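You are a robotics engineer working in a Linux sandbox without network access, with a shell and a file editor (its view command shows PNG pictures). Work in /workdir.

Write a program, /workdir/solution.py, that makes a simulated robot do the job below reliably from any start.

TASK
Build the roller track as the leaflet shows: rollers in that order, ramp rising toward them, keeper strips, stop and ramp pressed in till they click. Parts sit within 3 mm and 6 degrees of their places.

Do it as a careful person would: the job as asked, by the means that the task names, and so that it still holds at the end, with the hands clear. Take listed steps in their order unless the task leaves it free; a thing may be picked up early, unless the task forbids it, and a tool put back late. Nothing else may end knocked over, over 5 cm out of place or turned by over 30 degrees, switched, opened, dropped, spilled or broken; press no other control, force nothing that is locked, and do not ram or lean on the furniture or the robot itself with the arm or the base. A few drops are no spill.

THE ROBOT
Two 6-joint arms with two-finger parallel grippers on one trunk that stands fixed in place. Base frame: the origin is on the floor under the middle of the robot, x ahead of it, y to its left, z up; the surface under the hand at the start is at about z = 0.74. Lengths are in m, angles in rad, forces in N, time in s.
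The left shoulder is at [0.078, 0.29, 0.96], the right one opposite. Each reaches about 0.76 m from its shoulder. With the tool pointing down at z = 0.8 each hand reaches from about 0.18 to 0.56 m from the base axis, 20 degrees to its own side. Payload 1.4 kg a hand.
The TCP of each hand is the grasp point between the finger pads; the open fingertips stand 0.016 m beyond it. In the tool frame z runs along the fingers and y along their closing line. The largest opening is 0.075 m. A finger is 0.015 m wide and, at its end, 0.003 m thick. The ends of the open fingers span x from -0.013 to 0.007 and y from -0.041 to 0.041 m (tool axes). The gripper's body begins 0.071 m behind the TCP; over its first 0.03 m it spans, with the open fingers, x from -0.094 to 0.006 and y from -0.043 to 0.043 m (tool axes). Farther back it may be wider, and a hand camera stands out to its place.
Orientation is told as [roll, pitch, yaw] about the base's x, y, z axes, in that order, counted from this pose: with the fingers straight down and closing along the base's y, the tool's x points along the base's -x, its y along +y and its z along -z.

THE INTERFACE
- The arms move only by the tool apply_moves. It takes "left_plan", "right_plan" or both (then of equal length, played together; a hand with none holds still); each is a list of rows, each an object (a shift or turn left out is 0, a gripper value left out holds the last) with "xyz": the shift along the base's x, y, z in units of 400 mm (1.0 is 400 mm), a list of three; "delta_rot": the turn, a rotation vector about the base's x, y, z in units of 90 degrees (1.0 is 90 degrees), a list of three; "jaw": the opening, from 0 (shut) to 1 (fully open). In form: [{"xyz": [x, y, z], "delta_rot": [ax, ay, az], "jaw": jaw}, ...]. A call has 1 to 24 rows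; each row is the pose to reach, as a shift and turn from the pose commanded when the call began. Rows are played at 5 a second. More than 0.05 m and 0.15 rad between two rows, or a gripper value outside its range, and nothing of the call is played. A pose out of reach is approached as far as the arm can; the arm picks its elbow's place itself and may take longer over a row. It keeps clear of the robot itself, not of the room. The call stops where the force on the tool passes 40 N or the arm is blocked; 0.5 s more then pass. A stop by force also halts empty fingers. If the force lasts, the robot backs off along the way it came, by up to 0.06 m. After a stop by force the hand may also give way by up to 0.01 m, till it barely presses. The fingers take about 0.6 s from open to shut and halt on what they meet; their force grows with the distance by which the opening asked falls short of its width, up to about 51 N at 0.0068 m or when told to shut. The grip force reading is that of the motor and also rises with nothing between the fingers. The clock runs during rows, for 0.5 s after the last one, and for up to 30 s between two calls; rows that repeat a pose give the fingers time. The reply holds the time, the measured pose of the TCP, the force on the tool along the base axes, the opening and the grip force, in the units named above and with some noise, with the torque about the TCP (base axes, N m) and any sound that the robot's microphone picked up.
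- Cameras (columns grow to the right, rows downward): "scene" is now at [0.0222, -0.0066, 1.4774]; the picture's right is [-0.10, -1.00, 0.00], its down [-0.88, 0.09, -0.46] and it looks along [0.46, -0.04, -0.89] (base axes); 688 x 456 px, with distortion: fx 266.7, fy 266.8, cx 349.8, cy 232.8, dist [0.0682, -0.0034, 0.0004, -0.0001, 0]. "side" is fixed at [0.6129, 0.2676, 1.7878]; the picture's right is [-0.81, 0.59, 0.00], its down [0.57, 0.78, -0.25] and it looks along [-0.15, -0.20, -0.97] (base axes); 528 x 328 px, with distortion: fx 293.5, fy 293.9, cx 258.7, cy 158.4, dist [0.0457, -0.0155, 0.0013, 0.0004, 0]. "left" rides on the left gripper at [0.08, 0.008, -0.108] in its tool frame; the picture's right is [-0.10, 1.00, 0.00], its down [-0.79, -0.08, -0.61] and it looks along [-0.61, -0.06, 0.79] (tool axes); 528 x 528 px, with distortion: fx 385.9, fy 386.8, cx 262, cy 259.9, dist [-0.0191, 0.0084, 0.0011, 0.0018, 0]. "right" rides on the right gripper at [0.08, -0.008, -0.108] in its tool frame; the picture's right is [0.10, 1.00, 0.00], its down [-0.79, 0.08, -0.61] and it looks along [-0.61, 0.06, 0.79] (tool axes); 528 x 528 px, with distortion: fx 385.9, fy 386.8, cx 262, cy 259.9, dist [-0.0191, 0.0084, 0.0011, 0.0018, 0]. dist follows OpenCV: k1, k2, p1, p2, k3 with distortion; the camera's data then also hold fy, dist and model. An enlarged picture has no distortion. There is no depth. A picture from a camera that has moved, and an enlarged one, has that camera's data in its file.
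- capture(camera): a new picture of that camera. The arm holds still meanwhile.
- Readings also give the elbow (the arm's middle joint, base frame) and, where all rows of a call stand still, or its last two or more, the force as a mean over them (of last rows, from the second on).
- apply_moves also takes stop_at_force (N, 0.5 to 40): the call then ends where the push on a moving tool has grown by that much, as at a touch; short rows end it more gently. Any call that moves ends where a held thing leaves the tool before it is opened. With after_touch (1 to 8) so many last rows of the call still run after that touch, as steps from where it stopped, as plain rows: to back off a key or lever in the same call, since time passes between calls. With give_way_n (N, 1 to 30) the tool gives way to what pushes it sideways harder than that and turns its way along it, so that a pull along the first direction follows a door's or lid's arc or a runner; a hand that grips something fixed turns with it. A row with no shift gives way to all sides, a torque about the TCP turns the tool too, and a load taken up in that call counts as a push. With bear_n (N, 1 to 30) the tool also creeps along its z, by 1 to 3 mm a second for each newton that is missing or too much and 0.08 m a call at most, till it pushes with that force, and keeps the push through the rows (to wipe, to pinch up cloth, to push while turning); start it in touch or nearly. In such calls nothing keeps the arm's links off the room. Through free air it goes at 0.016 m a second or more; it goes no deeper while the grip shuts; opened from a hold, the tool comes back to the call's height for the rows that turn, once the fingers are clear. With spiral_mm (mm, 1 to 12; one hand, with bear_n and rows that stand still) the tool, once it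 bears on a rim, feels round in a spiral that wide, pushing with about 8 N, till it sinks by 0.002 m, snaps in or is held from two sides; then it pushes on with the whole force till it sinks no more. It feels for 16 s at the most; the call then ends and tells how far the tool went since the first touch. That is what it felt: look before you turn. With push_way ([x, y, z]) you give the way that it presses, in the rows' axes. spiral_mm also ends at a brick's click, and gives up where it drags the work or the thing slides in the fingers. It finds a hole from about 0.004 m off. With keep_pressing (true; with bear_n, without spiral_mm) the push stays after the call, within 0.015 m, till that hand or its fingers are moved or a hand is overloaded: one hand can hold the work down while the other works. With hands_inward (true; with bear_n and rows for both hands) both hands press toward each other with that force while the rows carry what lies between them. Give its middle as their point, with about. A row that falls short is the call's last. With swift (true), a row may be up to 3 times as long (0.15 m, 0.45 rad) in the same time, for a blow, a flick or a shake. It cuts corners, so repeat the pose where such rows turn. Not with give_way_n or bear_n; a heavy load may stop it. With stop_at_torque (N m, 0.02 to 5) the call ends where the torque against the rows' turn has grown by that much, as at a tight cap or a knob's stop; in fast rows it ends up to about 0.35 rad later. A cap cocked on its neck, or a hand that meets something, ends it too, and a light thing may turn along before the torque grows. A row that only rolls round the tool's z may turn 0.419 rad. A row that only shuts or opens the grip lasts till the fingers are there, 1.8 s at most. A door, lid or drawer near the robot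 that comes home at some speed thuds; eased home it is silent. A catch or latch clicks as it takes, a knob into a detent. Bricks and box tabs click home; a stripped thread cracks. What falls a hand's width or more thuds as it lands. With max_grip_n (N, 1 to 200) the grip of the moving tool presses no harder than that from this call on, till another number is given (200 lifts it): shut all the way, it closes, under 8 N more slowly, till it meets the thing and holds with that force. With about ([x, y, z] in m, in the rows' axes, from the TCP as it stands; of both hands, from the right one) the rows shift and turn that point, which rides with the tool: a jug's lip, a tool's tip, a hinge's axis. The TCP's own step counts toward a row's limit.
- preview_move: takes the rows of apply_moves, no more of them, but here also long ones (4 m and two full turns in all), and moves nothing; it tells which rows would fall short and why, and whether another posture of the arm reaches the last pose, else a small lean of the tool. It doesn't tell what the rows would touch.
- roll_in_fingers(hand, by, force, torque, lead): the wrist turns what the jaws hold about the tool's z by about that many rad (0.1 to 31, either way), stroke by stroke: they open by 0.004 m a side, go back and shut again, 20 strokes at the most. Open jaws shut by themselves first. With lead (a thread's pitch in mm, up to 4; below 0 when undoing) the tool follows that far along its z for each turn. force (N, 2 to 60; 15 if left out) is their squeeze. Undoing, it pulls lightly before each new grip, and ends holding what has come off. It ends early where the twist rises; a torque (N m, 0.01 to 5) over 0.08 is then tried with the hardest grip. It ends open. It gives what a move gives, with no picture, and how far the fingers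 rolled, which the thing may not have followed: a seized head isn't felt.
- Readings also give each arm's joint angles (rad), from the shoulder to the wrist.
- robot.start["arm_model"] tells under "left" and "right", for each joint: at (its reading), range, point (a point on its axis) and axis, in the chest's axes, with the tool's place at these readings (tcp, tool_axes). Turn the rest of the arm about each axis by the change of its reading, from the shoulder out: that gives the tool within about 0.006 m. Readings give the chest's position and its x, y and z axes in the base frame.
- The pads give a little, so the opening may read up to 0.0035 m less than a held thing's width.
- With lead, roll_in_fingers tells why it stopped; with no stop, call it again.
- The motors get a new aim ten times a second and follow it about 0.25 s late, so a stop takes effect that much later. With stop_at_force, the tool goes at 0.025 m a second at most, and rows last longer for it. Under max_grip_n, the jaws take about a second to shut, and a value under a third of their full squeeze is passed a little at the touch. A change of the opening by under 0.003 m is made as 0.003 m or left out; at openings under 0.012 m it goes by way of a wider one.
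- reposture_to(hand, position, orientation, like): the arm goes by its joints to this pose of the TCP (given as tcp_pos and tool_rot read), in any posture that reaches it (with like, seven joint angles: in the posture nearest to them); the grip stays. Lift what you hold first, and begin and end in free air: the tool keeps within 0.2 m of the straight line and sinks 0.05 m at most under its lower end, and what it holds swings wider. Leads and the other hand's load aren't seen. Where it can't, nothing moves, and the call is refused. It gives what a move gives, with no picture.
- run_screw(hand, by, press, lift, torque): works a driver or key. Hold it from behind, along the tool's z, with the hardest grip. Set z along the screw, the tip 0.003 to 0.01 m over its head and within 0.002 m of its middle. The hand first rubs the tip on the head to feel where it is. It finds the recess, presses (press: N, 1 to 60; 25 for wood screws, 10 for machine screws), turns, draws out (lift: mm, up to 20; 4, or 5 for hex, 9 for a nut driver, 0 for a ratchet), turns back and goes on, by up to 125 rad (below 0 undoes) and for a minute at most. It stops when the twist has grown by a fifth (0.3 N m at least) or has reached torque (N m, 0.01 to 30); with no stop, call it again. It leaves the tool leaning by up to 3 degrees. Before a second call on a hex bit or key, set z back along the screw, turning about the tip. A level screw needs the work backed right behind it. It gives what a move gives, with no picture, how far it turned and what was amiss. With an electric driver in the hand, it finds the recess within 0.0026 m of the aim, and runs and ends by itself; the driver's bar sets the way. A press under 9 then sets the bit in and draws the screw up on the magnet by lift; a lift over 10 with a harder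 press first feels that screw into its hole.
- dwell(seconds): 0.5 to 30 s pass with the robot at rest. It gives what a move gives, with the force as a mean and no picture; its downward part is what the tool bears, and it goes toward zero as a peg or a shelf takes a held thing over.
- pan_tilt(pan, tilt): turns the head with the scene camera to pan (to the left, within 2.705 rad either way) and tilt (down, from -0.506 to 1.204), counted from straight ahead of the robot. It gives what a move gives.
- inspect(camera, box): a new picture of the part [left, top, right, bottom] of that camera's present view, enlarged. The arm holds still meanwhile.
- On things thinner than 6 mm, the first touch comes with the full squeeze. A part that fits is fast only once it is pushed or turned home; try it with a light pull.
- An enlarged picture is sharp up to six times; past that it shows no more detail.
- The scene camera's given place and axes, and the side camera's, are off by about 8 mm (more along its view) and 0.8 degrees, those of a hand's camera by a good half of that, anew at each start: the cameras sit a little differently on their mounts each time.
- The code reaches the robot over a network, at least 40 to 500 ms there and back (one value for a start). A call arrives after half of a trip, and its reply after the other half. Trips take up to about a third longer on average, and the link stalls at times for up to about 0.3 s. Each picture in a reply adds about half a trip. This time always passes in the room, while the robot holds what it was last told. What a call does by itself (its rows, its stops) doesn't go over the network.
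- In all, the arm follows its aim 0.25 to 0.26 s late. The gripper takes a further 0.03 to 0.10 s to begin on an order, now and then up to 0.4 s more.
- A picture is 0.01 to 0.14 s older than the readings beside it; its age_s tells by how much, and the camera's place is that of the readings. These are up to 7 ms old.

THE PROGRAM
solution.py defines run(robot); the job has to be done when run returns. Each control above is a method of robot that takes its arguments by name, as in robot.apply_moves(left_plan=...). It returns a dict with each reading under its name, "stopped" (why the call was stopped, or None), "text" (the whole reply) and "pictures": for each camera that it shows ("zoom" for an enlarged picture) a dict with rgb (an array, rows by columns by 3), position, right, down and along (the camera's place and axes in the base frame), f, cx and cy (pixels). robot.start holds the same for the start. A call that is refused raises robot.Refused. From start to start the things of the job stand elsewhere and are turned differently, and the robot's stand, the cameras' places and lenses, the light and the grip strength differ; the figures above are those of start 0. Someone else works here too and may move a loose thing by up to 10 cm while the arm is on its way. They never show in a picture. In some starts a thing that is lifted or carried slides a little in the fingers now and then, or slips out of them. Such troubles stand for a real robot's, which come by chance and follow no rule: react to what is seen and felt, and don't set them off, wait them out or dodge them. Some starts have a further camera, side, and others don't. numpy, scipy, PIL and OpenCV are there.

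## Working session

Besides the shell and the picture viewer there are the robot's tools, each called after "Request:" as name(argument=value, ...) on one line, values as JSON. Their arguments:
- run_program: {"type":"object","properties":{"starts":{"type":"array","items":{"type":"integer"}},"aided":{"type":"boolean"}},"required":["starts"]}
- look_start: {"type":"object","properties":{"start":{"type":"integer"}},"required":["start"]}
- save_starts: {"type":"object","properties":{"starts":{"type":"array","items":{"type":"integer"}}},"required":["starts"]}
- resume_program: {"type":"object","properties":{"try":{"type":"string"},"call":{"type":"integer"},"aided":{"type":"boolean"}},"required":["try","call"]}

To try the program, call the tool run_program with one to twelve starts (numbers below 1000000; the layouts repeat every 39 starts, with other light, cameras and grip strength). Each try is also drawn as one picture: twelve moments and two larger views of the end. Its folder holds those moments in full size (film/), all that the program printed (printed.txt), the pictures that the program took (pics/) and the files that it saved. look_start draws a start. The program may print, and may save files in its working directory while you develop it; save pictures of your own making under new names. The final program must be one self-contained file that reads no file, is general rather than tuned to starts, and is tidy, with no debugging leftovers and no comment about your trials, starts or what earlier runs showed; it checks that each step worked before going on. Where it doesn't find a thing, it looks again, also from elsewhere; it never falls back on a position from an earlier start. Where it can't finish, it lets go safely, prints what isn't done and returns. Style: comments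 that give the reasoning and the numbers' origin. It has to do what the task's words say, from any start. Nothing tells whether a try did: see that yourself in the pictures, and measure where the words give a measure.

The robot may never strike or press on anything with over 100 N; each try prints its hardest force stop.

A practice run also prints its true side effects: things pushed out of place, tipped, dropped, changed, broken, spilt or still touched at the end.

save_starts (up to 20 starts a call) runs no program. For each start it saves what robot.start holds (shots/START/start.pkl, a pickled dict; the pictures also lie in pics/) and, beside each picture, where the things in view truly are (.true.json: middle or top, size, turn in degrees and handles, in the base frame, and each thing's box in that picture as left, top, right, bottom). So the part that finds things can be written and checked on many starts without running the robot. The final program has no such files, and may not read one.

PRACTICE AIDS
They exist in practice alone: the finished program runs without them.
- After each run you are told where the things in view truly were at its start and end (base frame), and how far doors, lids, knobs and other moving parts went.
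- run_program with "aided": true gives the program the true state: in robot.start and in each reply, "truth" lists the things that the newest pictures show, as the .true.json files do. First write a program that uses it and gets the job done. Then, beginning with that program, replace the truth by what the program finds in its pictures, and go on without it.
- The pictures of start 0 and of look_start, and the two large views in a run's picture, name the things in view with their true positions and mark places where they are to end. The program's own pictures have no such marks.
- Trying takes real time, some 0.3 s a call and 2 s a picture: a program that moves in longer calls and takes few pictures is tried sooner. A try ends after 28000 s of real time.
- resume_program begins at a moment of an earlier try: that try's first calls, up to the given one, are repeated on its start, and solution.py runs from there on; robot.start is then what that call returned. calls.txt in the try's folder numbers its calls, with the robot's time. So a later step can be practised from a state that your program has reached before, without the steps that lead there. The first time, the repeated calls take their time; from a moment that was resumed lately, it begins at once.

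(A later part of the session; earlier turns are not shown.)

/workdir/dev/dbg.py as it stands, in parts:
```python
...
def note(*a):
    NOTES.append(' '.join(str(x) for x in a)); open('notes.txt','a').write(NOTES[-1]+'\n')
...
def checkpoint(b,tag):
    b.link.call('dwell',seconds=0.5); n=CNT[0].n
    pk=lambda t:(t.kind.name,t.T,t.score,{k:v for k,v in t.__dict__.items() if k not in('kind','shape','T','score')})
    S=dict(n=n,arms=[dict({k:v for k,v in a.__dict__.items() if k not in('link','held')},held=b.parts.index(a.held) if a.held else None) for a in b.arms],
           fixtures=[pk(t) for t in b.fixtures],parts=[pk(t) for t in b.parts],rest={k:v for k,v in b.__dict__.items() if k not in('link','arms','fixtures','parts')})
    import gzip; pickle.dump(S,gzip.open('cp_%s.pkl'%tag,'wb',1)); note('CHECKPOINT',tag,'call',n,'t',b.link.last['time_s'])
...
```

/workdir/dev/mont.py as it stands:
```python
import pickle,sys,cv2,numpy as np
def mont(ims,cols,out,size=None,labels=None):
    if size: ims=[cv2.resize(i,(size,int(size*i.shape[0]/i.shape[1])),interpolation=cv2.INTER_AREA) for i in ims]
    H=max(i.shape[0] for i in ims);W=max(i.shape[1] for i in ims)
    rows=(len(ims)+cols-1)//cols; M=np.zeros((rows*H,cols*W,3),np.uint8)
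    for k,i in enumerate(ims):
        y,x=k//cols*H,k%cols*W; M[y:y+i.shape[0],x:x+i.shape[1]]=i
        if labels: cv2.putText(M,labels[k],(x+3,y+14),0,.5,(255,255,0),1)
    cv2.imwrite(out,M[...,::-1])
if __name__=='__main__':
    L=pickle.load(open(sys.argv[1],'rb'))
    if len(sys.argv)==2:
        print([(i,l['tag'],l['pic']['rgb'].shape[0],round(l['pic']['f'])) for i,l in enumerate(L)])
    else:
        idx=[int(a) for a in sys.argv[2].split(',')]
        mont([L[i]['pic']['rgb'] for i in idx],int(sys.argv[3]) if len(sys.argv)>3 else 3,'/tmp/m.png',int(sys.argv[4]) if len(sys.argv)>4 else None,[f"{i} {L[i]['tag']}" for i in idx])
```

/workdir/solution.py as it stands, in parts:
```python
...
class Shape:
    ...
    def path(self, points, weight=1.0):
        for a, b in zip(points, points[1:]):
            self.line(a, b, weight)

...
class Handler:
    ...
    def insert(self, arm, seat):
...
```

```bash
cd /workdir && cat > /tmp/e60.txt <<'E'
5031: c .367 .03 .756 -92;p .373 .212 .765 -92;b .366 .005 .765 88;p .37 .108 .765 -92;p .368 .056 .765 -92;b .371 .16 .765 88;p .362 -.1 .765 88;p .364 -.048 .765 88;e .361 -.152 .765 -92;k .392 -.075 .762 -92;k .399 .133 .762 88;k .336 -.073 .762 -92;k .343 .135 .762 88;s .375 .255 .778 88;r .359 -.192 .764 -92
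5033: c .453 -.092 .756 -84;p .434 .089 .765 -84;b .456 -.117 .765 96;p .45 -.065 .765 -84;p .445 -.014 .765 -83;b .439 .038 .765 95;p .467 -.221 .765 -84;p .461 -.169 .765 -84;e .472 -.273 .765 -84;k .415 .009 .762 -84;k .436 -.198 .762 -84;k .47 .015 .762 96;k .492 -.192 .762 96;s .43 .132 .778 -84;r .476 -.312 .764 -84
5034: c .456 .031 .756 -95;p .473 .212 .765 -95;b .453 .005 .765 84;p .463 .108 .765 -96;p .459 .056 .765 -95;b .468 .161 .765 84;p .449 -.046 .765 85;p .444 -.098 .765 84;e .438 -.15 .765 -95;k .494 .132 .762 85;k .438 .137 .762 85;k .418 -.07 .762 -95;k .474 -.075 .762 85;s .477 .255 .778 85;r .435 -.19 .764 -95
5035: c .426 .01 .756 -94;p .44 .191 .765 -94;b .423 -.016 .765 85;p .432 .087 .765 -94;p .428 .035 .765 -95;b .436 .139 .765 86;p .416 -.12 .765 85;p .42 -.068 .765 85;e .412 -.171 .765 -94;k .462 .111 .762 86;k .39 -.092 .762 86;k .406 .115 .762 -94;k .446 -.096 .762 -95;s .443 .234 .778 -95;r .409 -.212 .764 -94
5036: c .4 -.044 .756 -97;p .409 .034 .765 -97;b .397 -.07 .765 83;p .421 .137 .765 -97;p .403 -.019 .765 -97;b .415 .085 .765 83;p .391 -.121 .765 84;p .385 -.173 .765 83;e .378 -.224 .765 -97;k .36 -.144 .762 -97;k .384 .062 .762 83;k .416 -.15 .762 83;k .44 .056 .762 -97;s .426 .179 .778 -97;r .374 -.265 .764 -97
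5037: c .444 .05 .756 -90;p .444 .232 .765 -90;b .443 .024 .765 89;p .444 .075 .765 -90;p .443 .127 .765 -90;b .444 .18 .765 90;p .443 -.08 .765 90;p .443 -.028 .765 90;e .443 -.132 .765 -89;k .416 .153 .762 -90;k .472 .153 .762 -90;k .471 -.054 .762 90;k .415 -.054 .762 90;s .444 .275 .778 -90;r .443 -.172 .764 -90
5039: c .344 .05 .756 -90;p .344 .232 .765 -90;b .344 .024 .765 90;p .344 .128 .765 -90;p .344 .075 .765 -90;b .344 .179 .765 90;p .344 -.028 .765 90;p .344 -.08 .765 90;e .344 -.132 .765 -90;k .372 .154 .762 -90;k .316 -.054 .762 -90;k .316 .154 .762 90;k .372 -.054 .762 90;s .344 .275 .778 -90;r .344 -.172 .764 -90
5041: c .471 .02 .756 -87;p .461 .202 .765 -87;b .472 -.005 .765 93;p .469 .046 .765 -87;p .467 .098 .765 -87;b .464 .15 .765 93;p .475 -.057 .765 93;p .478 -.11 .765 93;e .481 -.162 .765 -87;k .494 .125 .762 -87;k .438 .122 .762 93;k .449 -.085 .762 93;k .505 -.082 .762 93;s .459 .245 .778 -87;r .483 -.201 .764 -87
5044: c .374 -.097 .756 88;p .373 -.123 .765 -92;b .369 -.227 .765 87;p .377 -.02 .765 -92;p .379 .033 .765 -92;b .375 -.071 .765 88;p .371 -.175 .765 87;p .367 -.278 .765 88;e .381 .085 .765 -92;k .398 -.202 .762 -92;k .407 .006 .762 -92;k .342 -.2 .762 -92;k .351 .008 .762 -92;s .366 -.322 .778 -92;r .383 .125 .764 87
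5045: c .463 -.031 .756 -94;p .477 .15 .765 -94;b .461 -.057 .765 86;p .469 .046 .765 -95;p .465 -.005 .765 -94;b .473 .098 .765 85;p .453 -.161 .765 86;p .457 -.109 .765 85;e .449 -.212 .765 -94;k .443 .074 .762 86;k .499 .07 .762 -94;k .427 -.132 .762 85;k .483 -.137 .762 -95;s .481 .193 .778 85;r .446 -.253 .764 -94
E
python3 - <<'E'
N=dict(c='track channel',p='plain roller',b='brake roller',e='entry roller',k='keeper strip',s='carton stop',r='entry ramp')
out=open('/tmp/e60_full.txt','w')
for l in open('/tmp/e60.txt'):
    s,t=l.split(': ')
    its=[i.split() for i in t.split(';')]
    out.write(s+':'+';'.join(f"{N[i[0]]} middle [{i[1]}, {i[2]}, {i[3]}], turned {i[4]} degrees" for i in its)+'\n')
out.close()
E
python3 dev/ends.py /tmp/e60_full.txt
python3 - <<'E'
import sys; sys.path.insert(0,'/workdir/dev')
from mont import mont
import cv2,glob
ds=sorted(glob.glob('/workdir/runs/059_start*'))+sorted(glob.glob('/workdir/runs/060_start*'))
ims=[]
for d in ds:
    f=sorted(glob.glob(d+'/film/*.png'))[-1]; i=cv2.imread(f)[...,::-1]; h,w=i.shape[:2]
    ims.append(cv2.resize(i[int(.28*h):int(.72*h),int(.22*w):int(.78*w)],(400,210),interpolation=cv2.INTER_CUBIC))
mont(ims,4,'/tmp/m.png',None,[d[-4:] for d in ds])
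E
for d in runs/059_start* runs/060_start*; do echo "== $d"; cat $d/printed.txt | cut -c1-130; done; cmp solution.py dev/old/clean_e.py && echo unchanged
```

```text
5031 worst 1.0 mm, 0 deg, 14 of 14 seats filled
5033 worst 1.2 mm, 1 deg, 14 of 14 seats filled
5034 worst 1.0 mm, 1 deg, 14 of 14 seats filled
5035 worst 1.0 mm, 1 deg, 14 of 14 seats filled
5036 worst 0.8 mm, 1 deg, 14 of 14 seats filled
5037 worst 1.4 mm, 1 deg, 14 of 14 seats filled
5039 worst 1.0 mm, 0 deg, 14 of 14 seats filled
5041 worst 1.0 mm, 0 deg, 14 of 14 seats filled
5044 worst 1.1 mm, 1 deg, 14 of 14 seats filled
5045 worst 0.8 mm, 1 deg, 14 of 14 seats filled
== runs/059_start4001
Setback: stopped in row 6 (right hand): the held thing left the tool; the commanded pose is now the measured one
Setback: the fingers missed the red roller
Setback: the red roller slipped
Setback: the fingers missed the keeper strip
Setback: no way on for the keeper strip
Setback: the stop slipped
Setback: the stop slipped
Setback: stopped in row 1 (right hand): the force on the tool passed its limit at 40 N (the readings are from after the stop); the
The roller track is built.
== runs/059_start4005
The roller track is built.
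== runs/059_start4009
Setback: the hand doesn't get to its place
The roller track is built.
== runs/059_start4013
The roller track is built.
== runs/059_start4018
The roller track is built.
== runs/059_start4024
Setback: stopped in row 6 (right hand): the held thing left the tool; the commanded pose is now the measured one
Setback: stopped in row 1 (left hand): the held thing left the tool; the commanded pose is now the measured one
Setback: no way on for the keeper strip
Setback: the stop is not where it was
The roller track is built.
== runs/059_start4026
Setback: no way on for the blue roller
Setback: the fingers met something beside the keeper strip
Setback: stopped in row 6 (right hand): the held thing left the tool; the commanded pose is now the measured one
Setback: the keeper strip slipped
Setback: no way within reach
The roller track is built.
== runs/059_start4028
Setback: no way within reach
The roller track is built.
== runs/059_start4029
The roller track is built.
== runs/059_start4040
Setback: no way on for the keeper strip
The roller track is built.
== runs/060_start5031
Setback: the fingers met something beside the keeper strip
The roller track is built.
== runs/060_start5033
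The roller track is built.
== runs/060_start5034
The roller track is built.
== runs/060_start5035
The roller track is built.
== runs/060_start5036
The roller track is built.
== runs/060_start5037
The roller track is built.
== runs/060_start5039
The roller track is built.
== runs/060_start5041
The roller track is built.
== runs/060_start5044
The roller track is built.
== runs/060_start5045
The roller track is built.
unchanged
```

View /tmp/m.png

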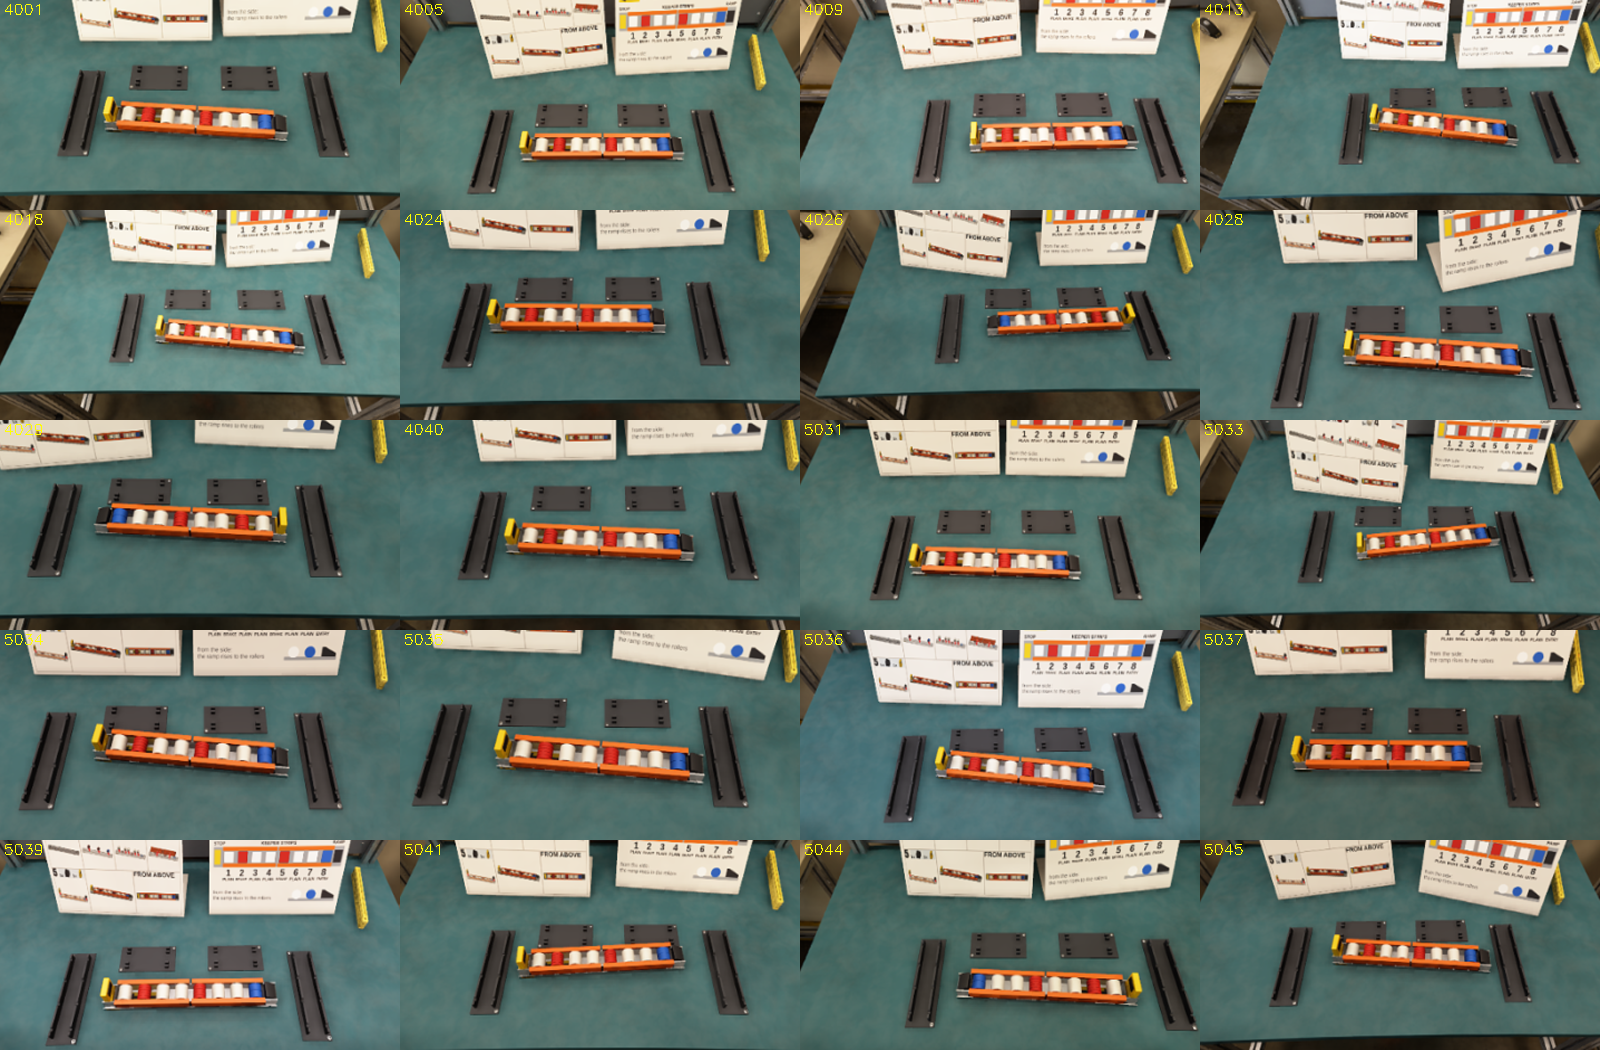

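```bash
cd /workdir && python3 -m py_compile solution.py && sed -n 1,30p solution.py && grep -n -i "leaflet\|^PLACES\|^STEPS\|^ORDER" solution.py; grep -n -c "truth\|open(\|pickle\|checkpoint(\|note(" solution.py; cmp solution.py runs/060_start5031/solution.py && cmp solution.py runs/059_start4001/solution.py && echo "is the tried file"
```

```text
"""Builds the roller track: rollers, keeper strips, stop and ramp, in the leaflet's order.

Every thing on the bench has a shape here, and is found by fitting that shape's edges to a picture.
1. Survey. With the arms aside, the scene camera finds channel, racks, holders and parts.
2. Calibration. The arms' readings are off by far more than the fits allow, so each hand looks at the
   fixtures from a dozen poses, and a model of its arm is fitted to that.
3. Work, a stage at a time. A plan takes a part to its seat straight, by way of the mat or of the other
   hand, or first drags it within reach. The hand's camera checks before each grasp, after it, over the
   seat and after letting go. Strips, stop and ramp are then pressed till they are heard to click.
4. After any trouble the hands get clear, the bench is surveyed anew, and the work goes on from there.

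Lengths are in m and angles in rad, unless MM or DEG or a comment says otherwise. Poses are 4 x 4 matrices.
Scores run from 0 to 1; a right fit mostly has over 0.6, and a wrong one under 0.3. Costs only rank choices.
"""
from contextlib import suppress
from functools import cache, cached_property
from itertools import product

import cv2
import numpy as np
from scipy.ndimage import distance_transform_edt
from scipy.optimize import linear_sum_assignment
from scipy.spatial import ConvexHull
from scipy.spatial.transform import Rotation

MM = 1e-3
DEG = np.pi / 180
HANDS = ("left", "right")
SIDE = {"left": 1, "right": -1}
TABLE = 0.74
1:"""Builds the roller track: rollers, keeper strips, stop and ramp, in the leaflet's order.
795:# The leaflet's steps: the kinds of parts with their seats. The notches count from the stop's end.
796:STEPS = [[notch("blue", 7), notch("red", 1), notch("red", 4)],
801:PLACES = sum(STEPS, [])
1
is the tried file
```

```bash
cd /workdir && grep -n "truth\|open(\|pickle\|checkpoint(\|note(" solution.py
```

```text
1372:# What may be off between readings and truth, as standard deviations: the shoulder's place and
```

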